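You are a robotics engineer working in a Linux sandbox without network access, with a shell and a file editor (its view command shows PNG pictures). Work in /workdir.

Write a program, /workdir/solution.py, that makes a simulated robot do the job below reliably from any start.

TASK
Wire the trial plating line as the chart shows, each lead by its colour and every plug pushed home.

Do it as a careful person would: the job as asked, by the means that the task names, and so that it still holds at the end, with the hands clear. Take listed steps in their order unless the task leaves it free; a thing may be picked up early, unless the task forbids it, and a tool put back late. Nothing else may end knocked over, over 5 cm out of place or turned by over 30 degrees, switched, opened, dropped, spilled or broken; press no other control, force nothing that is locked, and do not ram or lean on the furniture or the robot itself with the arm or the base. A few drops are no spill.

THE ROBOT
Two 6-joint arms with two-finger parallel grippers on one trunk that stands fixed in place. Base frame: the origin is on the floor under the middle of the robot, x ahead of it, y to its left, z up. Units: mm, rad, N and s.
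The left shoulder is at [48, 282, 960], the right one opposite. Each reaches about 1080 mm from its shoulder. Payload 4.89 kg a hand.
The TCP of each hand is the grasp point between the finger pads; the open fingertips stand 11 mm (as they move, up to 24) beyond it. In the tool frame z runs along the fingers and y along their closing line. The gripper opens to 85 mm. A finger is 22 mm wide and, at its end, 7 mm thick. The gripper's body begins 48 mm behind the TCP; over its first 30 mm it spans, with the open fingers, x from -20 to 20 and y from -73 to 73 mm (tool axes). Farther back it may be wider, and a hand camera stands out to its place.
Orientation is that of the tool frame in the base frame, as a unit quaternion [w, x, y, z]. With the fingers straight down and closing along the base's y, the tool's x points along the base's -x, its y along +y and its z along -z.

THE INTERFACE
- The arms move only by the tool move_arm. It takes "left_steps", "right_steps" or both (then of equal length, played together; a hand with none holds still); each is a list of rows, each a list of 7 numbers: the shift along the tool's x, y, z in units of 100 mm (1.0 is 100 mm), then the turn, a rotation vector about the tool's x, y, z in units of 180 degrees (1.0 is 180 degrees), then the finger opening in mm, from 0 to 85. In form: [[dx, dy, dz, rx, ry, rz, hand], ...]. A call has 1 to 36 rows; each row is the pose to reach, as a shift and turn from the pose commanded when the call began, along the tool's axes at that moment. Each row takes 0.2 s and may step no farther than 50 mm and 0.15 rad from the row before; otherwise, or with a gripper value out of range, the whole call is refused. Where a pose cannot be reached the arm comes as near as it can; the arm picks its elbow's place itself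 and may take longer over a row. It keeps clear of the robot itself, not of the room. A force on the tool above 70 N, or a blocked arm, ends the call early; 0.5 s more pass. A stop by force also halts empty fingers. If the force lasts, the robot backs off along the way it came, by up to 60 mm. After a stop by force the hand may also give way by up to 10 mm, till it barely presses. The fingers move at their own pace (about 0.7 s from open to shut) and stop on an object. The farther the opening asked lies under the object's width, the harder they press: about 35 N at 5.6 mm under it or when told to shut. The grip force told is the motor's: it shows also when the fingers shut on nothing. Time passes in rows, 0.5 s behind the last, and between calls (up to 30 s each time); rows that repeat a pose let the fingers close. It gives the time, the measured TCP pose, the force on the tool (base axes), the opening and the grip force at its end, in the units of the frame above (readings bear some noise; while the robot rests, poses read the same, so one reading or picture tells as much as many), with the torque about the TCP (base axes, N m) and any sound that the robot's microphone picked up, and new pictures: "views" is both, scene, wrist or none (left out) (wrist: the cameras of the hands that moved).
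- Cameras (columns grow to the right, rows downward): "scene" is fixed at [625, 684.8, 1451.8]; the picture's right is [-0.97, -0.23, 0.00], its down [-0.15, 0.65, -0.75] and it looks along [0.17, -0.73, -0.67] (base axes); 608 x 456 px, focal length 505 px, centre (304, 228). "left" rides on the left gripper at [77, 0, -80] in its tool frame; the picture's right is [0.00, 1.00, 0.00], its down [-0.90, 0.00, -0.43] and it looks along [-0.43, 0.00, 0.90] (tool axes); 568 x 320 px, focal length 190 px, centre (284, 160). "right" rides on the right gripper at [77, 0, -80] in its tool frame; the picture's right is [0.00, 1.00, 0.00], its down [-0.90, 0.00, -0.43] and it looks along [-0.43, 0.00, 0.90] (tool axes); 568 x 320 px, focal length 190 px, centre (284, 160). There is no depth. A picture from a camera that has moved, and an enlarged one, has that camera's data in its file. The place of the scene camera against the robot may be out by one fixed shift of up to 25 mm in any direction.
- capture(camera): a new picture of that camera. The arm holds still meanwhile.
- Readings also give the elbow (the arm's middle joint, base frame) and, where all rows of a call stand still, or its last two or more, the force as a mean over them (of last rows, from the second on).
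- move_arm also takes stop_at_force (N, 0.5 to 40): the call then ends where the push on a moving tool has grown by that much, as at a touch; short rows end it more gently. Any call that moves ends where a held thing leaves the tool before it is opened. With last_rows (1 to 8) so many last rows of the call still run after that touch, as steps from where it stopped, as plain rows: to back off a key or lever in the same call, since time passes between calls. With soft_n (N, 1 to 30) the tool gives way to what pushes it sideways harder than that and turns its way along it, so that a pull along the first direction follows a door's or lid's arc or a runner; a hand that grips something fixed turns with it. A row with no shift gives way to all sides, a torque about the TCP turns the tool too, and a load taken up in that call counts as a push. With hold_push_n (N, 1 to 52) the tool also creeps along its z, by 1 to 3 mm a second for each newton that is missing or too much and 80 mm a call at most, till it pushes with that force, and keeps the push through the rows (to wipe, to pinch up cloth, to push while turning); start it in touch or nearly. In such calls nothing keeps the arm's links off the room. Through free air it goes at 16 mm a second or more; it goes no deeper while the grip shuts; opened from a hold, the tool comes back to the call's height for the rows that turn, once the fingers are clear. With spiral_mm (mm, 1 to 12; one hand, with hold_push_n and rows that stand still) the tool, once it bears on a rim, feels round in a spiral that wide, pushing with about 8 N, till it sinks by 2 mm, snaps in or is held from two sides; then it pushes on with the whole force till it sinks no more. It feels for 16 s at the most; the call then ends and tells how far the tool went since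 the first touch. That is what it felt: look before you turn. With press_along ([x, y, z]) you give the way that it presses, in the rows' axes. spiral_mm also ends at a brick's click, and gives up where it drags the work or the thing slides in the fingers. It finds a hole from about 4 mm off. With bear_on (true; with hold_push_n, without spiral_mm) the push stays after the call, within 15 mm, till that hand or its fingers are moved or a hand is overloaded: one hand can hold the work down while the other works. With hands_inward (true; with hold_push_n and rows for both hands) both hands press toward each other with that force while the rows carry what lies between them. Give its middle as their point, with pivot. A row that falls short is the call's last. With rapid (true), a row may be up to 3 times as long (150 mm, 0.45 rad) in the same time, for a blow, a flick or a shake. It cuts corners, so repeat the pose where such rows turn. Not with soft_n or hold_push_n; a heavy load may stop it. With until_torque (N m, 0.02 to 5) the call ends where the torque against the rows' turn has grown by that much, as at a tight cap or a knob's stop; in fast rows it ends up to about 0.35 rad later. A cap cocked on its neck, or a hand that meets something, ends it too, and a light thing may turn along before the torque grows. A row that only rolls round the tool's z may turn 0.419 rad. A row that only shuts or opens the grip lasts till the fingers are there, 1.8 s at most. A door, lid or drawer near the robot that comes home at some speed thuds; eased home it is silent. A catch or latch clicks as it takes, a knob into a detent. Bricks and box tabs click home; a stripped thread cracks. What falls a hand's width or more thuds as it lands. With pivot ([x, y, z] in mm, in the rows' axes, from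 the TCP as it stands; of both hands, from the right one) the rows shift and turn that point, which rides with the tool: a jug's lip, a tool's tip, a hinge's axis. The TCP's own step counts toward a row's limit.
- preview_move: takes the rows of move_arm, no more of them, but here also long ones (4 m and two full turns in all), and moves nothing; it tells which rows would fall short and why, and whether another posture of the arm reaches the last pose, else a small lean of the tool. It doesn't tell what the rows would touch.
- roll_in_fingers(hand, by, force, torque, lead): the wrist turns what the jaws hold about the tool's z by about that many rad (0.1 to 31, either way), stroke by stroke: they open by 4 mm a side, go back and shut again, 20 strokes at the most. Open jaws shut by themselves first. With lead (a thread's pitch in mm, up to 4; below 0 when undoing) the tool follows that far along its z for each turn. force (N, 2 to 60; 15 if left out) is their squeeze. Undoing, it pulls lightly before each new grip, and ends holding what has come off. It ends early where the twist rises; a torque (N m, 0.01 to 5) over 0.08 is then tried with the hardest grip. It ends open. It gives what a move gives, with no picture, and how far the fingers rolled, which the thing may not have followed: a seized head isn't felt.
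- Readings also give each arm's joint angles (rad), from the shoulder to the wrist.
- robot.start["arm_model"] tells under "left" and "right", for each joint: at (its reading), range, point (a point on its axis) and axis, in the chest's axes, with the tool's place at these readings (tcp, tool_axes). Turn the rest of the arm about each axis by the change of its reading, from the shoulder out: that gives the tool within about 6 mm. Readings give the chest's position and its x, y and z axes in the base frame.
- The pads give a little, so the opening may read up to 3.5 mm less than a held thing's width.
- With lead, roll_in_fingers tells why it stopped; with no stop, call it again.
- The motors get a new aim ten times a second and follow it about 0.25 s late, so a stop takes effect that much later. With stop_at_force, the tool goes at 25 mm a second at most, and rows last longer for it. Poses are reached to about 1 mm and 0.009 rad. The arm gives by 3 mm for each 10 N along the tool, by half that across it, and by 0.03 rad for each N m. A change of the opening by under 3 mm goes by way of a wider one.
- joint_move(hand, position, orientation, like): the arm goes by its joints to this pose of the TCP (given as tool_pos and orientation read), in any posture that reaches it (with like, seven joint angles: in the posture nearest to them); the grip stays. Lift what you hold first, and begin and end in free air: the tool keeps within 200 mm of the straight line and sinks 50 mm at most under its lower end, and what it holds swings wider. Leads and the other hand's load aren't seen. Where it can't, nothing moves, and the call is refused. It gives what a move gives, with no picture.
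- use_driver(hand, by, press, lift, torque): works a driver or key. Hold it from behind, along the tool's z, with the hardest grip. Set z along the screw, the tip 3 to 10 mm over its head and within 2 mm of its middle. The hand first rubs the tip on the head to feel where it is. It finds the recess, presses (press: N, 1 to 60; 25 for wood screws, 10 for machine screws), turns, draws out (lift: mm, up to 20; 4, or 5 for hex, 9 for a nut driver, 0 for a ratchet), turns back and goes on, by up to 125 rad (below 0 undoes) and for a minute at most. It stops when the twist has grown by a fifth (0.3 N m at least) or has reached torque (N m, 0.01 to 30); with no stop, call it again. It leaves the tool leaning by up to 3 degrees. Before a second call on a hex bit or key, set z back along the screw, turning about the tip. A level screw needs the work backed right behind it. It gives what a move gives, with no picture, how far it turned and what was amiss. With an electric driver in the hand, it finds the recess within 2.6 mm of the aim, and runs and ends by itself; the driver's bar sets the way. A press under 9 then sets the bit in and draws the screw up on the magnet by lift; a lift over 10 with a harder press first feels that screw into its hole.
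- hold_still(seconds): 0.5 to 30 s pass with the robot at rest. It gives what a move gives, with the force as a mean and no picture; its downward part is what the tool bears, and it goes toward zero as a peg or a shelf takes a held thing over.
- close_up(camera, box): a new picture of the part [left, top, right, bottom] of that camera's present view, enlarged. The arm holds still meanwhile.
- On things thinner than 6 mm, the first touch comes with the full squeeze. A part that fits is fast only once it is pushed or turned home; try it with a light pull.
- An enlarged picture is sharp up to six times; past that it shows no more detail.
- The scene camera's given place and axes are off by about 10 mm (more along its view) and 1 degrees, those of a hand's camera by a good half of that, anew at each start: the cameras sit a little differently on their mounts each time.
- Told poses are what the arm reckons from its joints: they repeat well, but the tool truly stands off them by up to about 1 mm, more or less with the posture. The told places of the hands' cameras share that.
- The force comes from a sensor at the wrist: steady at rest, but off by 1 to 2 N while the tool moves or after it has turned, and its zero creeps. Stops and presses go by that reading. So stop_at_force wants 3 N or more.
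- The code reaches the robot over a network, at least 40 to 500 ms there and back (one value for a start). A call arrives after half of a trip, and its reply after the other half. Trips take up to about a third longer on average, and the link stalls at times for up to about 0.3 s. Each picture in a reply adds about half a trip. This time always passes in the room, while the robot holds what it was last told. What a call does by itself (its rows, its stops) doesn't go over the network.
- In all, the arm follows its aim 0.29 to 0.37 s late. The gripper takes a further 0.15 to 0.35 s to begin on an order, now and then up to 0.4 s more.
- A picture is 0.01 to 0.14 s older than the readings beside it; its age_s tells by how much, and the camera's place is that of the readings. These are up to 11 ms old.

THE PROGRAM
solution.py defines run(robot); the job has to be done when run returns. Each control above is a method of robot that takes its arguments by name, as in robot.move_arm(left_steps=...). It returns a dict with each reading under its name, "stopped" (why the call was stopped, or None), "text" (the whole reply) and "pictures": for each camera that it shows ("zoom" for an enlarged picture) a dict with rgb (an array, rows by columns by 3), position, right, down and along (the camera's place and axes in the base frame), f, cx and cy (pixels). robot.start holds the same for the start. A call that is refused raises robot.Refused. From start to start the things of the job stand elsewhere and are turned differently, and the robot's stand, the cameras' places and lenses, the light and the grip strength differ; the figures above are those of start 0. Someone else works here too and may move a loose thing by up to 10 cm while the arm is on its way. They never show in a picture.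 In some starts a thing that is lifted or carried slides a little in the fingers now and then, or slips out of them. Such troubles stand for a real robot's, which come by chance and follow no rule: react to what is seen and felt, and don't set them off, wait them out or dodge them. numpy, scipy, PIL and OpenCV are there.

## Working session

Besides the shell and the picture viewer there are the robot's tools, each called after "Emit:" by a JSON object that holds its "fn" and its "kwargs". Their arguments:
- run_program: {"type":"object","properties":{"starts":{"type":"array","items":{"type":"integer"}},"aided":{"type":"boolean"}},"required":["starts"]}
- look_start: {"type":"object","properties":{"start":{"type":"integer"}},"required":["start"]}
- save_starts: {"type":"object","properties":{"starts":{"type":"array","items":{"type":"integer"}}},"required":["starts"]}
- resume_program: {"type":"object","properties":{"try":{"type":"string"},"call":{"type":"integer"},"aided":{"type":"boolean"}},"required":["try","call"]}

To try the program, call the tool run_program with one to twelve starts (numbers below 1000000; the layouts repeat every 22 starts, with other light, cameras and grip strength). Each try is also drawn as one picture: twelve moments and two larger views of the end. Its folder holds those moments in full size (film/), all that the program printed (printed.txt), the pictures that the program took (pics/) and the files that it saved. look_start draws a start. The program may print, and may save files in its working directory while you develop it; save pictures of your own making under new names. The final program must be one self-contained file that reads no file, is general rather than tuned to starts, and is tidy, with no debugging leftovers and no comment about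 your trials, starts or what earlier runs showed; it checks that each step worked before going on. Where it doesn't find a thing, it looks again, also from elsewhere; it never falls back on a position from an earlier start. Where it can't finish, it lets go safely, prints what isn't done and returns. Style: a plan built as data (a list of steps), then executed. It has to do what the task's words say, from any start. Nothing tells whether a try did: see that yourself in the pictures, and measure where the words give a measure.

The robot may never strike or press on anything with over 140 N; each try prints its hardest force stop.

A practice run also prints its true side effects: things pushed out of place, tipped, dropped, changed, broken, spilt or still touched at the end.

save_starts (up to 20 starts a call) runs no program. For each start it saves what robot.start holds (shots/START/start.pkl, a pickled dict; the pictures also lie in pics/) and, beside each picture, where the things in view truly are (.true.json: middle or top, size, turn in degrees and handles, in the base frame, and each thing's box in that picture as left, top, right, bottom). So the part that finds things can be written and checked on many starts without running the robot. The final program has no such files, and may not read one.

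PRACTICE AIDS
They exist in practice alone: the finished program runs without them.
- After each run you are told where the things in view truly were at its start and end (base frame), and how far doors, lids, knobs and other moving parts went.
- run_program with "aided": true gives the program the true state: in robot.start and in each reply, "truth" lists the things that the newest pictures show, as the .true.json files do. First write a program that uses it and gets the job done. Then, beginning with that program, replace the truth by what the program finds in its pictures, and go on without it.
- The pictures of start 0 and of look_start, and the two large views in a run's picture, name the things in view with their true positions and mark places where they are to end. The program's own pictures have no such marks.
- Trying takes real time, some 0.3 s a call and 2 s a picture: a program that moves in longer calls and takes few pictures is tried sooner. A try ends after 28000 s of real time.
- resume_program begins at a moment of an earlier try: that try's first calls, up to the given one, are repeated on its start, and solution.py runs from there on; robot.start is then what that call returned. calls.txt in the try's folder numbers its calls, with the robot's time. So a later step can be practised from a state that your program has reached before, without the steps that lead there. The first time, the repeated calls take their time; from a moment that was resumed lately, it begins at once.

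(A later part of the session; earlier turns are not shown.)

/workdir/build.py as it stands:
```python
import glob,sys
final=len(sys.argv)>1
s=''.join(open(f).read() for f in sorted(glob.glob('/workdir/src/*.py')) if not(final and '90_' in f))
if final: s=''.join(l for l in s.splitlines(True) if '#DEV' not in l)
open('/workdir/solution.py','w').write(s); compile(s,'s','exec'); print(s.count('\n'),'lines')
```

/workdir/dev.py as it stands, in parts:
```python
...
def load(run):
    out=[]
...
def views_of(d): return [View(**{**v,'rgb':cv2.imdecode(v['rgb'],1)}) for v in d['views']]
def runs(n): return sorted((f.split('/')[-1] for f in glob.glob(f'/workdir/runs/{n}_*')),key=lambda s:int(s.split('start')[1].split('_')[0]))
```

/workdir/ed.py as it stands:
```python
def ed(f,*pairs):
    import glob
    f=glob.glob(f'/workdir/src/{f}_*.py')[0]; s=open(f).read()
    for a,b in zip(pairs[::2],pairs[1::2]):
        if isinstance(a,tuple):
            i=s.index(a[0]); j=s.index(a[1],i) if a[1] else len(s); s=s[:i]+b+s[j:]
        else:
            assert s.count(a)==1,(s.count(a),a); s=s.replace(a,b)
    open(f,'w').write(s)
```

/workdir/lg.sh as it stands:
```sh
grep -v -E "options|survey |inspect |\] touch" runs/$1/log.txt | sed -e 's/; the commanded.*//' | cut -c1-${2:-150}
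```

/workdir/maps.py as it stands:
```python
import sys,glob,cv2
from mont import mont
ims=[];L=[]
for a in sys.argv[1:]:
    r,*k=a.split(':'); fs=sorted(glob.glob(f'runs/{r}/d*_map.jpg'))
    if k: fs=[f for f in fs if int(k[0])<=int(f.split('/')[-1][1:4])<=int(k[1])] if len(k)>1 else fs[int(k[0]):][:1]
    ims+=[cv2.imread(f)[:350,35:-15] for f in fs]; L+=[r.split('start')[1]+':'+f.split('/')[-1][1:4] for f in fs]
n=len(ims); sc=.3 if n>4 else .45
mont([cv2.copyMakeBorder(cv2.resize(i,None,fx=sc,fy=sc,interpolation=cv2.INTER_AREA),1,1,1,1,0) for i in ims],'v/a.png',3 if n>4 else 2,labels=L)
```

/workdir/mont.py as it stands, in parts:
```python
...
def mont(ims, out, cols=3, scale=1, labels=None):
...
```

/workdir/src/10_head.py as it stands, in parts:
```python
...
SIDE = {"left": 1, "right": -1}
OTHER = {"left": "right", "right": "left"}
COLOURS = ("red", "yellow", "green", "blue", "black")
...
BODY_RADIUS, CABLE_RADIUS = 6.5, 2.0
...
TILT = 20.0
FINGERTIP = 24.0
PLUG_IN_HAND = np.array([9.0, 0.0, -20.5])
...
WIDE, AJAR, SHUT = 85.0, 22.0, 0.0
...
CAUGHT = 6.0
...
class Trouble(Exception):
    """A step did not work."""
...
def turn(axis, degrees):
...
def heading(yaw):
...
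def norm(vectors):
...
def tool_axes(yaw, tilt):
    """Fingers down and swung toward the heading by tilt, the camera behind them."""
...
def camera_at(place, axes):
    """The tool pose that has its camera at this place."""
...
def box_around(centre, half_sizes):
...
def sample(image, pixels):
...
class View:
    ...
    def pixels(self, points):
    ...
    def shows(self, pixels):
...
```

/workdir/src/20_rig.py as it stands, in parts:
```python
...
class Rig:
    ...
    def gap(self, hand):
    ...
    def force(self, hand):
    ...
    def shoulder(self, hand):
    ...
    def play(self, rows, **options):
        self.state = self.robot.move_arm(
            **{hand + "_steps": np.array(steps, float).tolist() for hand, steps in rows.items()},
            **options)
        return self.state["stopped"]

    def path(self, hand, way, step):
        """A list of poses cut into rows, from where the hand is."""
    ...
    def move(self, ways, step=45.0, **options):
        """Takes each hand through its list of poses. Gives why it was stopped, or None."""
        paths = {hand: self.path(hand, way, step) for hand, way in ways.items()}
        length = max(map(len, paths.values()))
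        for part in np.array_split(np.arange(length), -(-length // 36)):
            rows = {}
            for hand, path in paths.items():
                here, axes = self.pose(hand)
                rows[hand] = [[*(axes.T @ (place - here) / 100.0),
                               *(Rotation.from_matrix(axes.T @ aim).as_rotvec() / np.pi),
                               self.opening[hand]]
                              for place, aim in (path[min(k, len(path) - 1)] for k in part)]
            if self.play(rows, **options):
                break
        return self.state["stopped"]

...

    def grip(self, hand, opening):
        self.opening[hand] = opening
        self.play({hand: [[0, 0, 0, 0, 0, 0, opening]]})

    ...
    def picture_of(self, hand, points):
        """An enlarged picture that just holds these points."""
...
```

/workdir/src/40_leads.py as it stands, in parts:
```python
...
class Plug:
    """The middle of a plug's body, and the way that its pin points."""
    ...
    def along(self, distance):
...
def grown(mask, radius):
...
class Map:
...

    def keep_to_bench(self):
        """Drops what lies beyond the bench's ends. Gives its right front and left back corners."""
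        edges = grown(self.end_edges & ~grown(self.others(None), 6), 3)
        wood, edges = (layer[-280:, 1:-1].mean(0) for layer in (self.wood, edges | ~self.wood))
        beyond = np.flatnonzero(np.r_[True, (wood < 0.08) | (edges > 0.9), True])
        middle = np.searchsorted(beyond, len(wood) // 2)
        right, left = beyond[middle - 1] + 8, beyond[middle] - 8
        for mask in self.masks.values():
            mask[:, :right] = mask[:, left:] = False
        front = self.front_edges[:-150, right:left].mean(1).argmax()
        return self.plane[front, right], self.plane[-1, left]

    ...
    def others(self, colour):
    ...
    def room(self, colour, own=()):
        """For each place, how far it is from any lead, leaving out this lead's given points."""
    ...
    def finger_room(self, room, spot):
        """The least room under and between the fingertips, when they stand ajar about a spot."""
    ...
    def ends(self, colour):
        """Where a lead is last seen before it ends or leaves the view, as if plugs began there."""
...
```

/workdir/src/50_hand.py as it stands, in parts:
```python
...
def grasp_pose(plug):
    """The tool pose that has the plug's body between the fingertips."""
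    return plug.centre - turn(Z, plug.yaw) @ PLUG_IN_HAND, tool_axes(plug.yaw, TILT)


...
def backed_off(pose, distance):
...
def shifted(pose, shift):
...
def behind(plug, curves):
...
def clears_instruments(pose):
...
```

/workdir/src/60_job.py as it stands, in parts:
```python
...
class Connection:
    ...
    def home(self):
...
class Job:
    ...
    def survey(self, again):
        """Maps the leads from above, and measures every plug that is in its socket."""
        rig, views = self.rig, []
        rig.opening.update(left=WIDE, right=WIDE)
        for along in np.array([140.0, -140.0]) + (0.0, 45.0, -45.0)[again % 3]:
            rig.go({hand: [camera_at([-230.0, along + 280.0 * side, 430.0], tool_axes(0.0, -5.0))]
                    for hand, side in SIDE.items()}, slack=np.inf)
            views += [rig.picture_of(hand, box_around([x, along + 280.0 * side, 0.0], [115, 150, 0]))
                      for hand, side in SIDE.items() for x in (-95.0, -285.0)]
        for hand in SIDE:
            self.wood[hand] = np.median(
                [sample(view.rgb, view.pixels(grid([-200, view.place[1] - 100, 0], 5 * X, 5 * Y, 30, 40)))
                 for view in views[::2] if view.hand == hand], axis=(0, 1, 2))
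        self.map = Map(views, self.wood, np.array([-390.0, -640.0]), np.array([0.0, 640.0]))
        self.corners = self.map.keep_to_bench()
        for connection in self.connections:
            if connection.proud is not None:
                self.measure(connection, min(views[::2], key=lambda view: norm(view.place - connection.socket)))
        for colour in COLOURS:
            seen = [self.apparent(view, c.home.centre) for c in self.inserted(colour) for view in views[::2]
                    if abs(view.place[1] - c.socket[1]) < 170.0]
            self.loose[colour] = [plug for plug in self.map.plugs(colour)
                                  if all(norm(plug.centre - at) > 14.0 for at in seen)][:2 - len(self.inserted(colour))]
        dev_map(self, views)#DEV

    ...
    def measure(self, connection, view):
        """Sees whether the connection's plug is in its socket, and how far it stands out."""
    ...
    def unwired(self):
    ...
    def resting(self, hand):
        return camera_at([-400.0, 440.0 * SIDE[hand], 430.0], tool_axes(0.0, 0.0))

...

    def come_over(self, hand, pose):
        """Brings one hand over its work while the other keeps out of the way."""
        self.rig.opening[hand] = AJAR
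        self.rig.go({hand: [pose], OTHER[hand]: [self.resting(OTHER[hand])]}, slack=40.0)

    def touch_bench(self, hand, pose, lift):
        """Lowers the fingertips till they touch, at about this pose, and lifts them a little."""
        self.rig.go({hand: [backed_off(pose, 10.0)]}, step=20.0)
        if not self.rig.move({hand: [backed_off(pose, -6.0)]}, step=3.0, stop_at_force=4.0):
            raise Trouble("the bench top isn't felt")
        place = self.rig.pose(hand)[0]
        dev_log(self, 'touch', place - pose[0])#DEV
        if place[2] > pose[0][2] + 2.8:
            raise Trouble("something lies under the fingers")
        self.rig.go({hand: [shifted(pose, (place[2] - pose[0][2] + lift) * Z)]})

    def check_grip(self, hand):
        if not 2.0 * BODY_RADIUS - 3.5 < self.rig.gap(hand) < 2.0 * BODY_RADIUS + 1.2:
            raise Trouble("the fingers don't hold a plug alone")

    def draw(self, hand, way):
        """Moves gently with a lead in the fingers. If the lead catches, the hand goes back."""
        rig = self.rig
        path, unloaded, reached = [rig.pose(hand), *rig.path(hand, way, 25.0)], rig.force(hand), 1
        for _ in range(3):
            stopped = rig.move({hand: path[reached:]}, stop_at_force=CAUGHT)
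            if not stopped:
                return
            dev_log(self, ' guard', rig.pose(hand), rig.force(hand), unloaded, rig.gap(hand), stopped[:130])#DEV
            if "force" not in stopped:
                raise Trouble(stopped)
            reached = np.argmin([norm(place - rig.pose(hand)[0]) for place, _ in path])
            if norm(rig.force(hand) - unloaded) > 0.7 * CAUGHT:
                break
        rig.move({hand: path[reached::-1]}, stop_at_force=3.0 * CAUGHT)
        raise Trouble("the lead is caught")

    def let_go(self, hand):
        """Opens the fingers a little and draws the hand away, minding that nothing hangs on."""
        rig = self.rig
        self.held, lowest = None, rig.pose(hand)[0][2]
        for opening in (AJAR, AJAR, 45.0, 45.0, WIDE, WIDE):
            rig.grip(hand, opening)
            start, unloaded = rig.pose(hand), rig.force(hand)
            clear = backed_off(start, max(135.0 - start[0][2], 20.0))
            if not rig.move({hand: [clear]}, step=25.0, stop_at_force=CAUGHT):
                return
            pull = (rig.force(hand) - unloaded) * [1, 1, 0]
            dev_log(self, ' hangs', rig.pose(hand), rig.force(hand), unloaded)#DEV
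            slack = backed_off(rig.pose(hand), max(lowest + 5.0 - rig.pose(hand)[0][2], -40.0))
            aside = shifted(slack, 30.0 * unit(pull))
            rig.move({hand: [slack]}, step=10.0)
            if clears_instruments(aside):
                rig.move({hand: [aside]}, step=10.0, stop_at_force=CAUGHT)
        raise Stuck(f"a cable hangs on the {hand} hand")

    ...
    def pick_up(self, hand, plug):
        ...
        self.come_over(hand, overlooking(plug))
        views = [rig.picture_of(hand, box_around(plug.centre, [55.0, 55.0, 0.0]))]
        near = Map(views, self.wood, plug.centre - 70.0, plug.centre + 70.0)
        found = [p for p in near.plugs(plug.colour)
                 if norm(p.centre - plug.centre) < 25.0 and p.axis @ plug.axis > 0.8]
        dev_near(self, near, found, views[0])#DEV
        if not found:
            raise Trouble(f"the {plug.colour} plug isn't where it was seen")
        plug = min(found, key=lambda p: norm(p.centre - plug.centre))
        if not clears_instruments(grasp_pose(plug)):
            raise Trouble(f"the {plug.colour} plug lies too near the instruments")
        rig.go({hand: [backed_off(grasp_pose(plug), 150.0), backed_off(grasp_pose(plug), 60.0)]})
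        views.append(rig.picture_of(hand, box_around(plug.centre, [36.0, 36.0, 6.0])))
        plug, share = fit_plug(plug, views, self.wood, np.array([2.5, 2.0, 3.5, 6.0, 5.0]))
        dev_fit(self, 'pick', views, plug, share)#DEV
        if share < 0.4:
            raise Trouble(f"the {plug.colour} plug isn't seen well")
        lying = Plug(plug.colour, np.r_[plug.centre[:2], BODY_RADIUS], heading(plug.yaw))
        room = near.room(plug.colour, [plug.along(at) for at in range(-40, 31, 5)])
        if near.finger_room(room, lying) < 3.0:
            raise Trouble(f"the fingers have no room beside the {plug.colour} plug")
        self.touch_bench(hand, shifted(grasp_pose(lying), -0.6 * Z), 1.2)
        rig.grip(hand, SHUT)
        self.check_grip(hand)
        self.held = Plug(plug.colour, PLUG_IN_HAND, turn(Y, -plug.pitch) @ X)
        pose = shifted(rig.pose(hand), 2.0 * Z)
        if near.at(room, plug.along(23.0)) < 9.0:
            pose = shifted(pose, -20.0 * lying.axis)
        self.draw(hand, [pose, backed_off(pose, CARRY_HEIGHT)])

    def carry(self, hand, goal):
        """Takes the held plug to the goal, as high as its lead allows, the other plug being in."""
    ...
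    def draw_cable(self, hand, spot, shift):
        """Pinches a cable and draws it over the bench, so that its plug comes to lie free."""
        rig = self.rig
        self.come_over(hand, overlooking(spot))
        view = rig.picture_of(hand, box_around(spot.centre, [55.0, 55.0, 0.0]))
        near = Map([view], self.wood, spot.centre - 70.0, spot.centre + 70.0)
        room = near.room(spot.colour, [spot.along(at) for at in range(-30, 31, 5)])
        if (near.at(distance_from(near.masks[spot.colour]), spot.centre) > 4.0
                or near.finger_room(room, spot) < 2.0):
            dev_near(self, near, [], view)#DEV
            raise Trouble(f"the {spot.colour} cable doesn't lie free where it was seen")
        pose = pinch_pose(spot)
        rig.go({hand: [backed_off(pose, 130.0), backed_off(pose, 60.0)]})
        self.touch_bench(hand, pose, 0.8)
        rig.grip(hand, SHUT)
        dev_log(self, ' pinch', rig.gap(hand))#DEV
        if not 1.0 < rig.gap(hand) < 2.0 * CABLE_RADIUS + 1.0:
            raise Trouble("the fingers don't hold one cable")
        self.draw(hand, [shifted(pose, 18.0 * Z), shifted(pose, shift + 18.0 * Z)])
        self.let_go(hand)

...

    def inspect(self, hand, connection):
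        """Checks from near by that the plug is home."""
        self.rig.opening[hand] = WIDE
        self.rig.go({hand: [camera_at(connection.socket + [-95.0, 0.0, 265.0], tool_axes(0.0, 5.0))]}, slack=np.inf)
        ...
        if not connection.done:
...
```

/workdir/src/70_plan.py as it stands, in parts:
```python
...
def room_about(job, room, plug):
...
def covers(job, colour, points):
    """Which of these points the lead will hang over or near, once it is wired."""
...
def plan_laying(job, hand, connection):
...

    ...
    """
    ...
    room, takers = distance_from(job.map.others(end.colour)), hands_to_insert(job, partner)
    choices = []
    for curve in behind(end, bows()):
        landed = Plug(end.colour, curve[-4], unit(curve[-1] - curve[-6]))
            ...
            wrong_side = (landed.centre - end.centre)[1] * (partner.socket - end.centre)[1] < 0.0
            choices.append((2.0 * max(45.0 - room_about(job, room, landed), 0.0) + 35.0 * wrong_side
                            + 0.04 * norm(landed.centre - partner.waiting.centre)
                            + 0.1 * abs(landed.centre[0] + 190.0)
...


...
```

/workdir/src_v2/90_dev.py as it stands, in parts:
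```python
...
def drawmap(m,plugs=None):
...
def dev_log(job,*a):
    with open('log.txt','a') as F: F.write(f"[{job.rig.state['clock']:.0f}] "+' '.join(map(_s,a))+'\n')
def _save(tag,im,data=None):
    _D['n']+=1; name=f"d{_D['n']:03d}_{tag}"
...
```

```bash
cd /workdir && cat > e2.py <<'EOF'
from ed import ed
ed(20,('            if self.play(rows, **options):','    def grip('),'''            if self.play(rows, **options) or "out of reach" in self.state["text"]:
                break
        return self.state["stopped"]

    def check_place(self, hand, pose, slack):
        if norm(self.pose(hand)[0] - pose[0]) > slack:
            raise Trouble(f"the {hand} hand fell short of its place")

    def go(self, ways, step=45.0, slack=6.0):
        """A move that nothing should stop."""
        if stopped := self.move(ways, step):
            raise Trouble(stopped)
        for hand, way in ways.items():
            self.check_place(hand, way[-1], slack)

''',
 '''        return self.state["stopped"]

    def path''','''        dev_reply(self)#DEV
        return self.state["stopped"]

    def path''')
ed(90,'def _save(','''def dev_reply(rig):
    t=[l[:260] for l in rig.state['text'].split('\\n') if 'out of reach' in l or ('heard' in l and 'snap' not in l)]
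    s=rig.state['stopped']
    if s and 'as much as was asked' not in s and 'sank' not in s: t.append(s)
    if t:
        with open('log.txt','a') as F: F.write(f"[{rig.state['clock']:.0f}]  REPLY {t} {rig.gap('left')} {rig.gap('right')}\\n")
def _save(''')
ed(50,'''    return plug.centre - turn(Z, plug.yaw) @ PLUG_IN_HAND, tool_axes(plug.yaw, TILT)''','''    return plug.centre - plug.axes @ PLUG_IN_HAND, plug.axes @ tool_axes(0.0, TILT)''')
ed(60,'''        return camera_at([-400.0, 440.0 * SIDE[hand], 430.0], tool_axes(0.0, 0.0))''',
 '''        return self.rig.shoulder(hand) + [330.0, 100.0 * SIDE[hand], 180.0], tool_axes(0.0, 0.0)''',
 ('    def touch_bench','    def check_grip'),'''    def lower_to(self, hand, pose):
        """Brings the fingers to a pose over the bench top, whose height they feel for first."""
        rig = self.rig
        slopes = pose[1][2]
        touching = backed_off(pose, FINGERTIP + (pose[0][2] - 11.0 * abs(slopes[0])) / slopes[2])
        rig.go({hand: [backed_off(pose, 45.0), backed_off(touching, 10.0)]}, step=20.0)
        if not rig.move({hand: [backed_off(touching, -6.0)]}, step=3.0, stop_at_force=4.0):
            raise Trouble("the bench top isn't felt")
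        higher = rig.pose(hand)[0][2] - touching[0][2]
        dev_log(self, 'touch', higher)#DEV
        if higher > 2.8:
            raise Trouble("something lies under the fingers")
        rig.go({hand: [shifted(pose, (higher + 0.7) * Z)]})

''',
 ('    def draw(self, hand, way):','    def let_go'),'''    def draw(self, hand, way):
        """Moves gently with a lead in the fingers. If the lead catches, the hand goes back.

        The force reading drifts as the hand turns, so only a second stop at one place counts.
        """
        rig = self.rig
        path, begun, stop = [rig.pose(hand), *rig.path(hand, way, 20.0)], 0, -np.inf
        while stopped := rig.move({hand: path[begun + 1:]}, stop_at_force=CAUGHT):
            dev_log(self, ' guard', rig.pose(hand), rig.force(hand), rig.gap(hand), stopped[:130])#DEV
            if "force" not in stopped:
                raise Trouble(stopped)
            before, stop = stop, np.argmin([norm(place - rig.pose(hand)[0]) for place, _ in path])
            begun = max(stop - 1, 0)
            if stop <= before + 1:
                rig.move({hand: path[begun::-1]}, stop_at_force=3.0 * CAUGHT)
                raise Trouble("the lead is caught")
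            rig.go({hand: [path[begun]]})
        rig.check_place(hand, way[-1], 10.0)

''',
 ('        lying = Plug(plug.colour, np.r_[plug.centre[:2], BODY_RADIUS], heading(plug.yaw))\n        room','        pose = shifted(rig.pose(hand), 2.0 * Z)'),
'''        room = near.room(plug.colour, [plug.along(at) for at in range(-40, 31, 5)])
        if near.finger_room(room, seen) < 3.0:
            raise Trouble(f"the fingers have no room beside the {plug.colour} plug")
        lying = Plug(plug.colour, np.r_[plug.centre[:2], max(plug.centre[2] - 1.5, BODY_RADIUS)],
                     heading(plug.yaw))
        leaning = replace(lying, axis=lying.axes @ turn(Y, -np.clip(plug.pitch, -22.0, 15.0)) @ X)
        if abs(plug.pitch) > 5.0 and clears_instruments(grasp_pose(leaning)):
            lying = leaning
        self.lower_to(hand, grasp_pose(lying))
        rig.grip(hand, SHUT)
        self.check_grip(hand)
        self.held = Plug(plug.colour, PLUG_IN_HAND, turn(Y, lying.pitch - plug.pitch) @ X)
''',
 '''        plug = min(found, key=lambda p: norm(p.centre - plug.centre))''','''        plug = seen = min(found, key=lambda p: norm(p.centre - plug.centre))''',
 'room = near.room(plug.colour, [plug.along(at) for at in range(-40, 31, 5)])\n        if near.finger_room(room, seen)','room = near.room(plug.colour, [seen.along(at) for at in range(-40, 31, 5)])\n        if near.finger_room(room, seen)',
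 'self.touch_bench(hand, pose, 0.8)','self.lower_to(hand, pose)',
 '[backed_off(pose, 130.0), backed_off(pose, 60.0)]','[backed_off(pose, 130.0)]',
 ('                self.measure(connection, min(views','        for colour in COLOURS:\n            seen'),'''                view = min(views[::2], key=lambda view: norm(view.place - connection.socket))
                self.measure(connection, view)
                if not connection.done:
                    self.look_at_socket(view.hand, connection)
''',
 ('    def inspect(self',None),'''    def look_at_socket(self, hand, connection):
        """Measures from near by how far the plug stands out."""
        pose = camera_at(connection.socket + [-95.0, 0.0, 265.0], tool_axes(0.0, 5.0))
        self.come_over(hand, pose, WIDE, slack=np.inf)
        corners = box_around(connection.home.along(-10.0), [45.0, 30.0, 0.0])
        self.measure(connection, self.rig.picture_of(hand, corners))

    def inspect(self, hand, connection):
        self.look_at_socket(hand, connection)
        if not connection.done:
            raise Trouble("the plug isn't home")


''',
 ('    def come_over','    def lower_to'),'''    def come_over(self, hand, pose, opening=AJAR, slack=40.0):
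        """Brings one hand over its work while the other keeps out of the way."""
        self.rig.opening[hand] = opening
        self.rig.go({hand: [pose], OTHER[hand]: [self.resting(OTHER[hand])]}, slack=slack)

''')
ed(40,('        edges = grown(self.end_edges','        for mask in self.masks.values():\n            mask[:, :right]'),'''        edges = grown(self.end_edges & ~grown(self.others("black"), 6), 3)
        wood, edges = (layer[-280:, 1:-1].mean(0) for layer in (self.wood, edges | ~self.wood))
        outer = abs(self.plane[0, 1:-1, 1]) > least
        beyond = np.flatnonzero(np.r_[True, outer & ((wood < 0.08) | (edges > 0.93)), True])
        middle = np.searchsorted(beyond, len(wood) // 2)
        right, left = beyond[middle - 1] + 8, beyond[middle] - 8
''',
 '''    def keep_to_bench(self):
        """Drops what lies beyond the bench's ends. Gives its right front and left back corners."""''','''    def keep_to_bench(self, least):
        """Drops what lies beyond the bench's ends, which are at least this far from the middle.

        Gives the right front and left back corners of its top.
        """''')
ed(60,'self.map.keep_to_bench()','self.map.keep_to_bench(self.sockets[0, 1] + 100.0)')
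ed(70,'''35.0 * wrong_side
''','''150.0 * wrong_side
                            + 4.0 * sum(covers(job, other, curve[-18:]).sum() for other in wired)
''','''    choices = []
    for curve in behind(end''','''    choices, wired = [], set(COLOURS) - set(job.unwired())
    for curve in behind(end''')
EOF
python3 e2.py; export OPENBLAS_NUM_THREADS=1; cat > t17.py <<'EOF'
from dev import *
for r in runs(sys.argv[1]):
    o=[]
    for t,d,_ in [x for x in load(r) if x[0].endswith('map')][:30:3]:
        m=Map(views_of(d),d['wood'],np.array([-390.,-640]),np.array([0.,640])); c=m.keep_to_bench(473); o.append('%d/%d/%d'%(c[0][0],c[0][1],c[1][1]))
    print(r,*o)
EOF
python3 t17.py 010 & python3 sim.py 0 1 5 6 10 12 14 16 21 | sed -E 's/([A-Z])[lr][0-9]+ [A-Z][lr][0-9]+/\1/g'; wait
```

```text
010_start3 -309/-584/591 -309/-584/590 -309/-584/591 -309/-584/591 -309/-584/590
010_start4 -308/-584/591 -308/-584/591 -308/-584/590 -308/-584/591 -308/-584/591
010_start6 -308/-584/591 -308/-584/591 -309/-584/591 -309/-583/591 -309/-579/591 -308/-584/591 -309/-584/591
010_start17 -309/-583/591 -309/-583/591 -309/-583/591 -309/-583/591 -309/-584/591 -309/-583/591
010_start22 -309/-584/591 -309/-582/590 -309/-582/591 -309/-584/590 -309/-584/591 -309/-584/591 -309/-582/590 -309/-584/591
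010_start36 -309/-583/590 -309/-584/590 -309/-584/589 -309/-584/589 -309/-584/589 -309/-584/589 -309/-584/589 -309/-584/589 -309/-584/589 -308/-584/589
0 Yl> Rr> K B Gl> R Y G OK 4/12s
1 Gl> Kl> Y R B Gl> G K OK 3/12s
5 Rr> Gl> G Kl> Y Rr5 R~ R~ R B Kr6 OK 4/16s
6 Br> Gl> G K Y R B OK 3/10s
10 Rr> Yr> K Gl> R Y B G OK 4/14s
12 Rr> Yl> B K G R Y OK 4/10s
14 Br> Rr> Gl> G Yl> K R Y B OK 4/15s
16 Br> G K Y R B OK 3/9s
21 Br> K Gl> Y R G B OK 2/9s
```

```bash
cd /workdir && python3 - <<'EOF'
from ed import ed
ed(70,'''            choices.append((2.0 * max(45.0 - room_about(job, room, landed), 0.0) + 150.0 * wrong_side
''','''            crowding = max(48.0 - room_about(job, room, landed), 0.0)
            choices.append((0.2 * crowding ** 2 + 150.0 * wrong_side
''')
EOF
export OPENBLAS_NUM_THREADS=1; python3 sim.py 5 7 8; python3 build.py
```

```text
5 Rr> Gl> Gr9 Gr8 Kl> Yl1 Yl3 Rr5 Rl2 Br7 Bl4 Kr10 Kr6 OK 3/11s
7 Kr> Gl> Yl3 Yl1 Rl2 Rl5 Br7 Bl4 Gr9 Gr8 Kr10 Kr6 OK 3/10s
8 Kl> Gl> Yl3 Yl1 Rl2 Rl5 Br7 Bl4 Gl> Gr8 Gr9 Kl6 Kr10 OK 2/11s
1625 lines
```

Emit:
{"fn": "run_program", "kwargs": {"starts": [36,8,9,10,11,15,16,27]}}

```text
start 36: the program ran to its end; ended at 930 s after 418 calls; force stops 0; side effects: none; picture: runs/012_start36/film.png
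truly, at the start (base frame, mm): red lead middle [604.0, -205.0, 742.0]; red plug middle [719.0, -128.0, 746.0], turned -82.0 degrees; red plug middle [737.0, -246.0, 746.0], turned -86.0 degrees; yellow lead middle [777.0, 57.0, 743.0]; yellow plug middle [916.0, 59.0, 746.0], turned -115.0 degrees; yellow plug middle [865.0, -51.0, 746.0], turned -114.0 degrees; blue lead middle [643.0, -239.0, 743.0]; blue plug middle [776.0, -198.0, 746.0], turned -98.0 degrees; blue plug middle [758.0, -316.0, 746.0], turned -99.0 degrees; green lead middle [766.0, 410.0, 743.0]; green plug middle [905.0, 401.0, 746.0], turned -119.0 degrees; green plug middle [846.0, 296.0, 746.0], turned -119.0 degrees; black lead middle [699.0, 123.0, 744.0]; black plug middle [816.0, 202.0, 746.0], turned -81.0 degrees; black plug middle [830.0, 84.0, 747.0], turned -80.0 degrees
truly, at the end (base frame, mm): red lead middle [790.0, 139.0, 762.0]; red plug middle [893.0, 277.0, 785.0], turned -90.0 degrees; red plug middle [893.0, -5.0, 785.0], turned -90.0 degrees; yellow lead middle [772.0, 255.0, 773.0]; yellow plug middle [893.0, 183.0, 785.0], turned 90.0 degrees; yellow plug middle [893.0, 333.0, 785.0], turned -90.0 degrees; blue lead middle [798.0, -35.0, 762.0]; blue plug middle [893.0, 117.0, 785.0], turned -90.0 degrees; blue plug middle [893.0, -192.0, 785.0], turned -90.0 degrees; green lead middle [771.0, -306.0, 776.0]; green plug middle [893.0, -357.0, 785.0], turned 90.0 degrees; green plug middle [893.0, -258.0, 785.0], turned -90.0 degrees; black lead middle [812.0, -250.0, 785.0]; black plug middle [893.0, -423.0, 785.0], turned 90.0 degrees; black plug middle [893.0, -75.0, 785.0], turned -90.0 degrees
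truly, parts that move: top parts cabinet drawer slides from 0 (shut) to 365 (open) mm: 0 at the start, 0 to 0 on the way, 0 at the end
The chart, from left to right: yellow, red, yellow, blue, red, black, blue, green, green, black
All ten plugs are home.

start 8: the program ran to its end; ended at 1189 s after 459 calls; force stops 0; side effects: none; picture: runs/012_start8/film.png
truly, at the start (base frame, mm): red lead middle [693.0, -113.0, 743.0]; red plug middle [770.0, 3.0, 747.0], turned -59.0 degrees; red plug middle [832.0, -100.0, 746.0], turned -59.0 degrees; yellow lead middle [735.0, 26.0, 743.0]; yellow plug middle [862.0, 82.0, 746.0], turned -92.0 degrees; yellow plug middle [858.0, -38.0, 746.0], turned -92.0 degrees; blue lead middle [638.0, -258.0, 743.0]; blue plug middle [777.0, -258.0, 746.0], turned -116.0 degrees; blue plug middle [725.0, -366.0, 746.0], turned -116.0 degrees; green lead middle [754.0, 292.0, 744.0]; green plug middle [847.0, 395.0, 746.0], turned -67.0 degrees; green plug middle [894.0, 284.0, 746.0], turned -67.0 degrees; black lead middle [688.0, 231.0, 743.0]; black plug middle [788.0, 327.0, 746.0], turned -72.0 degrees; black plug middle [826.0, 213.0, 746.0], turned -72.0 degrees
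truly, at the end (base frame, mm): red lead middle [790.0, 188.0, 761.0]; red plug middle [893.0, 327.0, 785.0], turned -90.0 degrees; red plug middle [893.0, 45.0, 785.0], turned -90.0 degrees; yellow lead middle [772.0, 304.0, 772.0]; yellow plug middle [893.0, 233.0, 785.0], turned 90.0 degrees; yellow plug middle [893.0, 383.0, 785.0], turned -90.0 degrees; blue lead middle [798.0, 11.0, 762.0]; blue plug middle [893.0, 167.0, 785.0], turned -90.0 degrees; blue plug middle [893.0, -142.0, 785.0], turned -90.0 degrees; green lead middle [770.0, -253.0, 762.0]; green plug middle [893.0, -208.0, 785.0], turned -90.0 degrees; green plug middle [893.0, -307.0, 785.0], turned -90.0 degrees; black lead middle [811.0, -200.0, 780.0]; black plug middle [893.0, -25.0, 785.0], turned 91.0 degrees; black plug middle [893.0, -373.0, 785.0], turned -90.0 degrees
truly, parts that move: top parts cabinet drawer slides from 0 (shut) to 365 (open) mm: 0 at the start, 0 to 0 on the way, 0 at the end
The chart, from left to right: yellow, red, yellow, blue, red, black, blue, green, green, black
All ten plugs are home.

start 9: the program ran to its end; ended at 1117 s after 456 calls; force stops 0; side effects: none; picture: runs/012_start9/film.png
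truly, at the start (base frame, mm): red lead middle [656.0, -252.0, 744.0]; red plug middle [766.0, -160.0, 746.0], turned -76.0 degrees; red plug middle [786.0, -274.0, 746.0], turned -70.0 degrees; yellow lead middle [732.0, 106.0, 744.0]; yellow plug middle [869.0, 123.0, 746.0], turned -108.0 degrees; yellow plug middle [833.0, 9.0, 746.0], turned -108.0 degrees; blue lead middle [683.0, -375.0, 744.0]; blue plug middle [822.0, -354.0, 746.0], turned -103.0 degrees; blue plug middle [786.0, -464.0, 746.0], turned -106.0 degrees; green lead middle [752.0, 370.0, 743.0]; green plug middle [891.0, 376.0, 746.0], turned -113.0 degrees; green plug middle [844.0, 266.0, 746.0], turned -113.0 degrees; black lead middle [687.0, 211.0, 743.0]; black plug middle [829.0, 201.0, 746.0], turned -119.0 degrees; black plug middle [764.0, 99.0, 746.0], turned -119.0 degrees
truly, at the end (base frame, mm): red lead middle [790.0, 137.0, 764.0]; red plug middle [893.0, -5.0, 785.0], turned 90.0 degrees; red plug middle [893.0, 277.0, 785.0], turned 90.0 degrees; yellow lead middle [772.0, 254.0, 772.0]; yellow plug middle [893.0, 183.0, 785.0], turned 90.0 degrees; yellow plug middle [893.0, 333.0, 785.0], turned -90.0 degrees; blue lead middle [796.0, -39.0, 766.0]; blue plug middle [893.0, 117.0, 785.0], turned -90.0 degrees; blue plug middle [893.0, -192.0, 785.0], turned -91.0 degrees; green lead middle [771.0, -313.0, 761.0]; green plug middle [893.0, -258.0, 785.0], turned -90.0 degrees; green plug middle [893.0, -357.0, 785.0], turned -90.0 degrees; black lead middle [809.0, -250.0, 773.0]; black plug middle [893.0, -75.0, 785.0], turned -90.0 degrees; black plug middle [893.0, -423.0, 785.0], turned -90.0 degrees
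The chart, from left to right: yellow, red, yellow, blue, red, black, blue, green, green, black
draw_cable: the fingers don't hold one cable
All ten plugs are home.

start 10: the program ran to its end; ended at 1094 s after 457 calls; force stops 0; side effects: none; picture: runs/012_start10/film.png
truly, at the start (base frame, mm): red lead middle [625.0, -162.0, 742.0]; red plug middle [734.0, -76.0, 746.0], turned -77.0 degrees; red plug middle [760.0, -192.0, 746.0], turned -77.0 degrees; yellow lead middle [638.0, 85.0, 743.0]; yellow plug middle [768.0, 129.0, 746.0], turned -99.0 degrees; yellow plug middle [757.0, 10.0, 746.0], turned -97.0 degrees; blue lead middle [617.0, -413.0, 742.0]; blue plug middle [699.0, -301.0, 746.0], turned -61.0 degrees; blue plug middle [756.0, -405.0, 746.0], turned -61.0 degrees; green lead middle [715.0, 305.0, 743.0]; green plug middle [845.0, 353.0, 746.0], turned -95.0 degrees; green plug middle [834.0, 233.0, 746.0], turned -95.0 degrees; black lead middle [699.0, 144.0, 743.0]; black plug middle [829.0, 195.0, 746.0], turned -94.0 degrees; black plug middle [820.0, 76.0, 746.0], turned -94.0 degrees
truly, at the end (base frame, mm): red lead middle [791.0, 142.0, 769.0]; red plug middle [893.0, -5.0, 785.0], turned -90.0 degrees; red plug middle [893.0, 277.0, 785.0], turned 91.0 degrees; yellow lead middle [772.0, 254.0, 773.0]; yellow plug middle [893.0, 183.0, 785.0], turned 90.0 degrees; yellow plug middle [893.0, 333.0, 785.0], turned -90.0 degrees; blue lead middle [796.0, -34.0, 776.0]; blue plug middle [893.0, -192.0, 785.0], turned -90.0 degrees; blue plug middle [893.0, 117.0, 785.0], turned 90.0 degrees; green lead middle [770.0, -297.0, 771.0]; green plug middle [893.0, -357.0, 785.0], turned 90.0 degrees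; green plug middle [893.0, -258.0, 785.0], turned -90.0 degrees; black lead middle [811.0, -250.0, 783.0]; black plug middle [893.0, -423.0, 785.0], turned 90.0 degrees; black plug middle [893.0, -75.0, 785.0], turned -90.0 degrees
truly, parts that move: top parts cabinet drawer slides from 0 (shut) to 365 (open) mm: 0 at the start, 0 to 0 on the way, 0 at the end
The chart, from left to right: yellow, red, yellow, blue, red, black, blue, green, green, black
All ten plugs are home.

start 11: the program ran to its end; ended at 1031 s after 403 calls; force stops 0; side effects: none; picture: runs/012_start11/film.png
truly, at the start (base frame, mm): red lead middle [615.0, -117.0, 741.0]; red plug middle [749.0, -75.0, 746.0], turned -90.0 degrees; red plug middle [732.0, -181.0, 746.0], turned -97.0 degrees; yellow lead middle [672.0, 12.0, 743.0]; yellow plug middle [767.0, 113.0, 747.0], turned -68.0 degrees; yellow plug middle [811.0, 1.0, 746.0], turned -72.0 degrees; blue lead middle [726.0, -254.0, 743.0]; blue plug middle [856.0, -205.0, 746.0], turned -95.0 degrees; blue plug middle [845.0, -325.0, 746.0], turned -95.0 degrees; green lead middle [668.0, 359.0, 743.0]; green plug middle [803.0, 325.0, 746.0], turned -130.0 degrees; green plug middle [726.0, 232.0, 746.0], turned -130.0 degrees; black lead middle [721.0, 150.0, 743.0]; black plug middle [844.0, 214.0, 746.0], turned -88.0 degrees; black plug middle [848.0, 93.0, 746.0], turned -88.0 degrees
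truly, at the end (base frame, mm): red lead middle [791.0, 132.0, 764.0]; red plug middle [893.0, -5.0, 785.0], turned 90.0 degrees; red plug middle [893.0, 277.0, 785.0], turned -90.0 degrees; yellow lead middle [772.0, 254.0, 773.0]; yellow plug middle [893.0, 183.0, 785.0], turned 90.0 degrees; yellow plug middle [893.0, 333.0, 785.0], turned -90.0 degrees; blue lead middle [797.0, -40.0, 764.0]; blue plug middle [893.0, 117.0, 785.0], turned -90.0 degrees; blue plug middle [893.0, -192.0, 785.0], turned -90.0 degrees; green lead middle [771.0, -300.0, 761.0]; green plug middle [893.0, -258.0, 785.0], turned -90.0 degrees; green plug middle [893.0, -357.0, 785.0], turned -90.0 degrees; black lead middle [809.0, -250.0, 773.0]; black plug middle [893.0, -75.0, 785.0], turned -90.0 degrees; black plug middle [893.0, -423.0, 785.0], turned -90.0 degrees
The chart, from left to right: yellow, red, yellow, blue, red, black, blue, green, green, black
All ten plugs are home.

start 15: the program ran to its end; ended at 1261 s after 551 calls; force stops 0; side effects: none; picture: runs/012_start15/film.png
truly, at the start (base frame, mm): red lead middle [722.0, -76.0, 744.0]; red plug middle [853.0, -29.0, 747.0], turned -94.0 degrees; red plug middle [841.0, -149.0, 746.0], turned -96.0 degrees; yellow lead middle [619.0, 3.0, 741.0]; yellow plug middle [748.0, 51.0, 747.0], turned -98.0 degrees; yellow plug middle [740.0, -68.0, 747.0], turned -94.0 degrees; blue lead middle [624.0, -349.0, 742.0]; blue plug middle [760.0, -323.0, 746.0], turned -104.0 degrees; blue plug middle [730.0, -438.0, 746.0], turned -104.0 degrees; green lead middle [781.0, 227.0, 743.0]; green plug middle [912.0, 228.0, 746.0], turned -109.0 degrees; green plug middle [873.0, 114.0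, 746.0], turned -109.0 degrees; black lead middle [725.0, 17.0, 744.0]; black plug middle [800.0, 135.0, 746.0], turned -58.0 degrees; black plug middle [863.0, 32.0, 746.0], turned -58.0 degrees
truly, at the end (base frame, mm): red lead middle [789.0, 135.0, 763.0]; red plug middle [893.0, 277.0, 785.0], turned -90.0 degrees; red plug middle [893.0, -5.0, 785.0], turned -90.0 degrees; yellow lead middle [772.0, 255.0, 764.0]; yellow plug middle [893.0, 183.0, 785.0], turned 90.0 degrees; yellow plug middle [893.0, 333.0, 785.0], turned 90.0 degrees; blue lead middle [797.0, -39.0, 766.0]; blue plug middle [893.0, 117.0, 785.0], turned 90.0 degrees; green lead middle [770.0, -318.0, 771.0]; green plug middle [893.0, -357.0, 785.0], turned 90.0 degrees; green plug middle [893.0, -258.0, 785.0], turned -90.0 degrees; black lead middle [810.0, -249.0, 783.0]; black plug middle [893.0, -423.0, 785.0], turned -90.0 degrees; black plug middle [893.0, -75.0, 785.0], turned 90.0 degrees
The chart, from left to right: yellow, red, yellow, blue, red, black, blue, green, green, black
plug_in: the plug sits askew in the fingers
draw_cable: the fingers don't hold one cable
All ten plugs are home.

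start 16: the program ran to its end; ended at 869 s after 374 calls; force stops 0; side effects: none; picture: runs/012_start16/film.png
truly, at the start (base frame, mm): red lead middle [607.0, -90.0, 740.0]; red plug middle [743.0, -85.0, 746.0], turned -107.0 degrees; red plug middle [710.0, -174.0, 746.0], turned -110.0 degrees; yellow lead middle [634.0, 29.0, 743.0]; yellow plug middle [743.0, 117.0, 746.0], turned -74.0 degrees; yellow plug middle [768.0, 3.0, 746.0], turned -77.0 degrees; blue lead middle [661.0, -428.0, 743.0]; blue plug middle [739.0, -313.0, 746.0], turned -59.0 degrees; blue plug middle [800.0, -416.0, 746.0], turned -59.0 degrees; green lead middle [618.0, 172.0, 742.0]; green plug middle [709.0, 277.0, 746.0], turned -67.0 degrees; green plug middle [757.0, 168.0, 746.0], turned -67.0 degrees; black lead middle [730.0, 30.0, 743.0]; black plug middle [845.0, 108.0, 746.0], turned -82.0 degrees; black plug middle [862.0, -11.0, 746.0], turned -81.0 degrees
truly, at the end (base frame, mm): red lead middle [791.0, 132.0, 764.0]; red plug middle [893.0, -5.0, 785.0], turned 90.0 degrees; red plug middle [893.0, 277.0, 785.0], turned -90.0 degrees; yellow lead middle [772.0, 255.0, 762.0]; yellow plug middle [893.0, 333.0, 785.0], turned -90.0 degrees; yellow plug middle [893.0, 183.0, 785.0], turned -90.0 degrees; blue lead middle [797.0, -39.0, 766.0]; blue plug middle [893.0, -192.0, 785.0], turned 90.0 degrees; blue plug middle [893.0, 117.0, 785.0], turned 90.0 degrees; green lead middle [771.0, -303.0, 761.0]; green plug middle [893.0, -258.0, 785.0], turned -90.0 degrees; green plug middle [893.0, -357.0, 785.0], turned -90.0 degrees; black lead middle [809.0, -247.0, 773.0]; black plug middle [893.0, -75.0, 785.0], turned -90.0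 degrees; black plug middle [893.0, -423.0, 785.0], turned -91.0 degrees
truly, parts that move: top parts cabinet drawer slides from 0 (shut) to 365 (open) mm: 0 at the start, 0 to 0 on the way, 0 at the end
The chart, from left to right: yellow, red, yellow, blue, red, black, blue, green, green, black
All ten plugs are home.

start 27: the program ran to its end; ended at 1027 s after 405 calls; force stops 0; side effects: none; picture: runs/012_start27/film.png
truly, at the start (base frame, mm): red lead middle [649.0, -252.0, 743.0]; red plug middle [753.0, -160.0, 746.0], turned -74.0 degrees; red plug middle [786.0, -275.0, 746.0], turned -74.0 degrees; yellow lead middle [632.0, -56.0, 742.0]; yellow plug middle [749.0, 18.0, 746.0], turned -83.0 degrees; yellow plug middle [763.0, -101.0, 746.0], turned -83.0 degrees; blue lead middle [715.0, -503.0, 743.0]; blue plug middle [848.0, -460.0, 746.0], turned -98.0 degrees; blue plug middle [831.0, -579.0, 746.0], turned -98.0 degrees; green lead middle [710.0, 174.0, 743.0]; green plug middle [787.0, 290.0, 746.0], turned -59.0 degrees; green plug middle [848.0, 186.0, 746.0], turned -59.0 degrees; black lead middle [748.0, -57.0, 744.0]; black plug middle [877.0, 2.0, 746.0], turned -95.0 degrees; black plug middle [867.0, -118.0, 746.0], turned -95.0 degrees
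truly, at the end (base frame, mm): red lead middle [789.0, 38.0, 764.0]; red plug middle [893.0, 177.0, 785.0], turned -90.0 degrees; red plug middle [893.0, -105.0, 785.0], turned -90.0 degrees; yellow lead middle [772.0, 159.0, 761.0]; yellow plug middle [893.0, 233.0, 785.0], turned -90.0 degrees; yellow plug middle [893.0, 83.0, 785.0], turned -90.0 degrees; blue lead middle [797.0, -141.0, 769.0]; blue plug middle [893.0, -292.0, 785.0], turned 90.0 degrees; blue plug middle [893.0, 17.0, 785.0], turned -90.0 degrees; green lead middle [770.0, -399.0, 776.0]; green plug middle [893.0, -358.0, 785.0], turned 90.0 degrees; green plug middle [893.0, -457.0, 785.0], turned -90.0 degrees; black lead middle [811.0, -350.0, 774.0]; black plug middle [893.0, -175.0, 785.0], turned 90.0 degrees; black plug middle [893.0, -523.0, 785.0], turned -90.0 degrees
The chart, from left to right: yellow, red, yellow, blue, red, black, blue, green, green, black
All ten plugs are home.
```

```bash
cd /workdir; cat > st.py <<'EOF'
import sys,glob,re,numpy as np
np.set_printoptions(suppress=True,precision=2,linewidth=200)
A={}
for f in sorted(glob.glob(f'runs/{sys.argv[1]}_*/log.txt'),key=lambda f:int(re.findall(r'start(\d+)',f)[0])):
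    s=open(f).read(); o=''
    for l in s.split('\n'):
        w=l.split()
        if len(w)<2: continue
        if w[1] in('pick_up','draw_cable'): c=w[3][1:]; o+=' '+('K' if c=='black' else c[0].upper())+w[2][0]+('~' if w[1][0]=='d' else '')
        if w[1]=='plug_in': o+=re.sub(r'\D','',w[3])
        if w[1]=='set_down': o+='>'
        if w[1]=='guard': o+="'"
        if w[1]=='hangs': o+="^"
        if w[1]=='press_on': o+="p"
        if w[1]=='push_home': o+=" H"
        if w[1]=='TROUBLE': o+='!'+w[0]
        if w[1]=='REPLY': o+='?'
    print(re.findall(r'start(\d+)',f)[0],o)
    for k,p in dict(pick=r'_pick .*> ([\d.]+)',held=r'_held .*> ([\d.]+)',meas=r'_measure.*> ([\d.]+)',heldpitch=r' held \[.*\] (\S+)',pickpitch=r'_pick .*pitch (\S+)>',touch=r'\] touch (\S+)',pinch=r'pinch (\S+)',proudx=r'_measure\d+ <\w+ \[ *(\S+)').items(): A.setdefault(k,[]).extend(map(float,re.findall(p,s)))
for k,v in A.items():
    if v: print(k,len(v),np.percentile(v,[0,3,50,97,100]))
EOF
python3 st.py 012; grep -h REPLY runs/012_*/log.txt | cut -c1-220 | head; python3 maps.py 012_start{36,8,9,10,11,15,16,27}:-1
```

```text
8  Rr> Gl> Kl> Yl1 Yl3 Rl'2 Rl5? Br7 Bl4 Gl> Gr8 Gr9 Kl6? Kr10
9  Gl> Rr> Br'> Gr9 Gr8 Kr'10 Kr~![576] Kr6 Yl1 Yl3 Rr5? Rl2 Br'7 Bl4
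10  Rr> Gl> Kl> Yl1 Yl3 Rr5? Rl2 Br7 Bl4 Gl> Gr8 Gr9 Kl6? Kr10
11  Br> Gl> Gr'8 Gr9 Kr10 Kr6 Yl1 Yl3 Rl2 Rl5? Br7 Bl4
15  Br> Gl> Gr8p Gr9 Yl3![409] Rr> Kl~ Yl3 Yl1 Kr10 Rr5? Rl~ Rl2 Br7 Bl4 Kr~![1151] Kr~ Kr6
16  Br> Gr8 Gr9 Yl3 Yl1 Kr6 Kr10 Rl2 Rl5? Br7 Bl4
27  Gl> Kl> Yl1 Yl3 Rl2 Rr5 Br4? Br7 Kr'6 Kr10 Gr'8 Gr9
36  Gl> Kl> Yl1 Yl'3p Rl2 Rr'5? Bl4 Br'7 Gr''8 Gr'9 Kl6? Kr'10
pick 102 [0.6  0.67 0.74 0.8  0.81]
held 81 [0.41 0.45 0.72 0.79 0.81]
meas 100 [0.52 0.53 0.67 0.77 0.79]
heldpitch 81 [-1.81 -1.04  0.74  4.74 12.66]
pickpitch 102 [-8.1  -0.6   0.15  0.8   3.3 ]
touch 107 [-1.01 -0.91  0.28  0.89  1.01]
pinch 5 [ 3.   3.   3.  12.9 12.9]
proudx 100 [-17.5  -17.11 -15.2  -14.3  -12.4 ]
[496]  REPLY ['right hand out of reach, approached as far as the arm can: row 3 (row 3: joint 3 at its end (1 is at the shoulder); short by 25.0 mm and 0.052 rad)'] 85.1 85.1
[1023]  REPLY ['left hand out of reach, approached as far as the arm can: row 2 (row 2: joint 3 at its end (1 is at the shoulder); short by 37.0 mm and 0.07 rad)'] 85.1 85.1
[849]  REPLY ['left hand out of reach, approached as far as the arm can: row 3 (row 3: joint 3 at its end (1 is at the shoulder); short by 34.0 mm and 0.052 rad)'] 84.8 85.3
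[884]  REPLY ['right hand out of reach, approached as far as the arm can: row 2 (row 2: joint 3 at its end (1 is at the shoulder); short by 23.0 mm and 0.017 rad)'] 85.1 85.1
[702]  REPLY ['left hand out of reach, approached as far as the arm can: row 3 (row 3: joint 3 at its end (1 is at the shoulder); short by 32.0 mm and 0.052 rad)'] 85.1 84.8
[610]  REPLY ['right hand out of reach, approached as far as the arm can: row 2 (row 2: joint 3 at its end (1 is at the shoulder); short by 4.0 mm and 0.0 rad)'] 85.1 84.7
[465]  REPLY ['right hand out of reach, approached as far as the arm can: row 3 (row 3: joint 3 at its end (1 is at the shoulder); short by 29.0 mm and 0.052 rad)'] 85.3 85.3
[856]  REPLY ['left hand out of reach, approached as far as the arm can: row 1 (row 1: joint 3 at its end (1 is at the shoulder); short by 6.0 mm and 0.017 rad)'] 85.3 85.3
[601]  REPLY ['left hand out of reach, approached as far as the arm can: row 3 (row 3: joint 3 at its end (1 is at the shoulder); short by 6.0 mm and 0.017 rad)'] 85.2 85.2
[1108]  REPLY ['left hand out of reach, approached as far as the arm can: row 2 (row 2: joint 3 at its end (1 is at the shoulder); short by 7.0 mm and 0.017 rad)'] 84.8 84.8
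```

View /workdir/v/a.png

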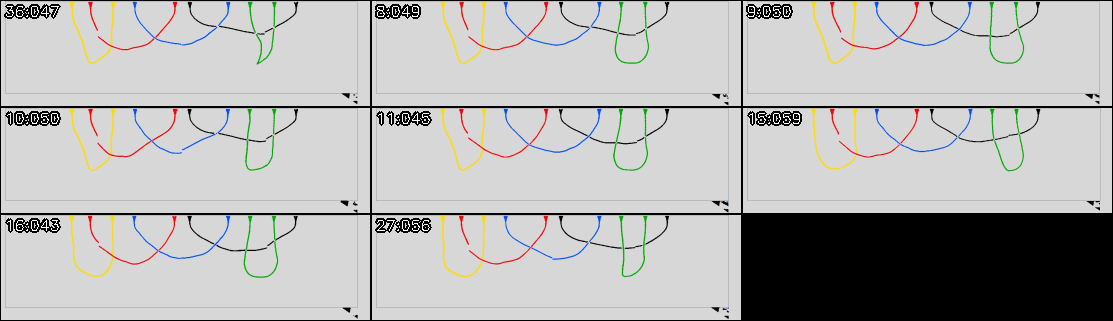

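```bash
cd /workdir && sh lg.sh 012_start9 120 | grep -B3 -A3 TROUBLE; sh lg.sh 012_start15 120 | grep -B8 -A1 askew;  sh lg.sh 012_start15 120 | grep -B1 draw_cable
```

```text
[558] MAP d019_map [-309. -583.  591.] - - - - - - - 0.1 0.5 0.3
[558] draw_cable right <black [-178.4  -53.7    6. ] yaw 74.6 pitch 0.0> [-38.3 -32.1   0. ]
[576]  pinch 12.90
[576] TROUBLE the fingers don't hold one cable
[592] MAP d020_map [-309. -581.  591.] - - - - - - - -0.2 -0.2 0.2
[592] pick_up right <black [-175.  -45.    6.] yaw 75.0 pitch 0.0>
[603]  fit d021_pick <black [-175.4  -46.1    6.3] yaw 77.4 pitch 0.4> 0.73
[352] MAP d013_map [-308. -584.  590.] - - - - - - - 0.7 0.9 -
[352] pick_up left <yellow [-161.   91.    6.] yaw -10.0 pitch 0.0>
[361]  fit d014_pick <yellow [-159.6   92.2    5.7] yaw -7.7 pitch -0.9> 0.76
[371] lift_lead left <yellow [-131.8  -46.8  571.7] yaw -35.3 pitch 60.0>
[392] lay_lead left <yellow [-193.5  490.     6.5] yaw 80.0 pitch 0.0>
[409] plug_in left yellow3
[409]  fit d015_held <yellow [-142.8  222.9   71.5] yaw -0.6 pitch 13.6> 0.73
[409]  held [ 2.2  0.4 -0.8] 12.66 -0.11 12.90
[409] TROUBLE the plug sits askew in the fingers
[430] MAP d016_map [-309. -585.  590.] - - - - - - - 0.5 0.4 -
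[508] MAP d018_map [-308. -585.  590.] - - - - - - - 0.2 0.0 -
[508] draw_cable left <black [-76.4  28.1   6. ] yaw 52.2 pitch 0.0> [-160.    0.    0.]
--
[891] MAP d035_map [-308. -585.  591.] 1.1 - 0.6 - 0.3 - - 0.3 0.6 0.6
[891] draw_cable left <red [-232.2  260.3    6. ] yaw 80.0 pitch 0.0> [ -20.8 -118.2    0. ]
--
[1136] MAP d052_map [-309. -585.  590.] 1.8 1.0 0.9 0.7 -0.4 - -0.3 1.0 1.2 0.5
[1136] draw_cable right <black [-149.8  -95.5    6. ] yaw 58.8 pitch 0.0> [-112.8  -41.     0. ]
--
[1165] MAP d053_map [-309. -585.  590.] 1.2 0.7 0.8 0.7 -0.1 - 0.1 0.3 0.3 0.3
[1165] draw_cable right <black [-165.1 -125.9    6. ] yaw 62.7 pitch 0.0> [-91.9 -77.1   0. ]
```

```bash
cd /workdir && export OPENBLAS_NUM_THREADS=1; cat > crop.py <<'EOF'
# crop.py RUN:map:x:y ... -> ortho picture + mask around a point
from dev import *
ims=[]
for a in sys.argv[1:]:
    r,n,x,y=a.split(':'); x,y=float(x),float(y)
    d=[d for t,d,_ in load(r) if t.startswith(f'd{int(n):03d}')][0]; V=views_of(d)
    m=Map(V,d['wood'],np.array([x-80,y-90]),np.array([x+80,y+90]))
    im=np.zeros((160,180,3),np.uint8); least=np.full((160,180),np.inf)
    for v in V:
        px=v.pixels(m.plane); s=abs(m.plane[...,1]-v.place[1]); u=v.shows(px)&(s<least); least[u]=s[u]; im[u]=sample(v.rgb,px)[u]
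    ims.append(np.vstack([bgr(im)[::-1,::-1],drawmap(m)]))
mont(ims,'v/a.png',len(ims),1.3)
EOF
python3 crop.py 012_start9:19:-175:-45 012_start15:52:-150:-95 012_start15:53:-150:-95 012_start15:35:-220:330 012_start15:18:-80:80
```

```text
(no output)
```

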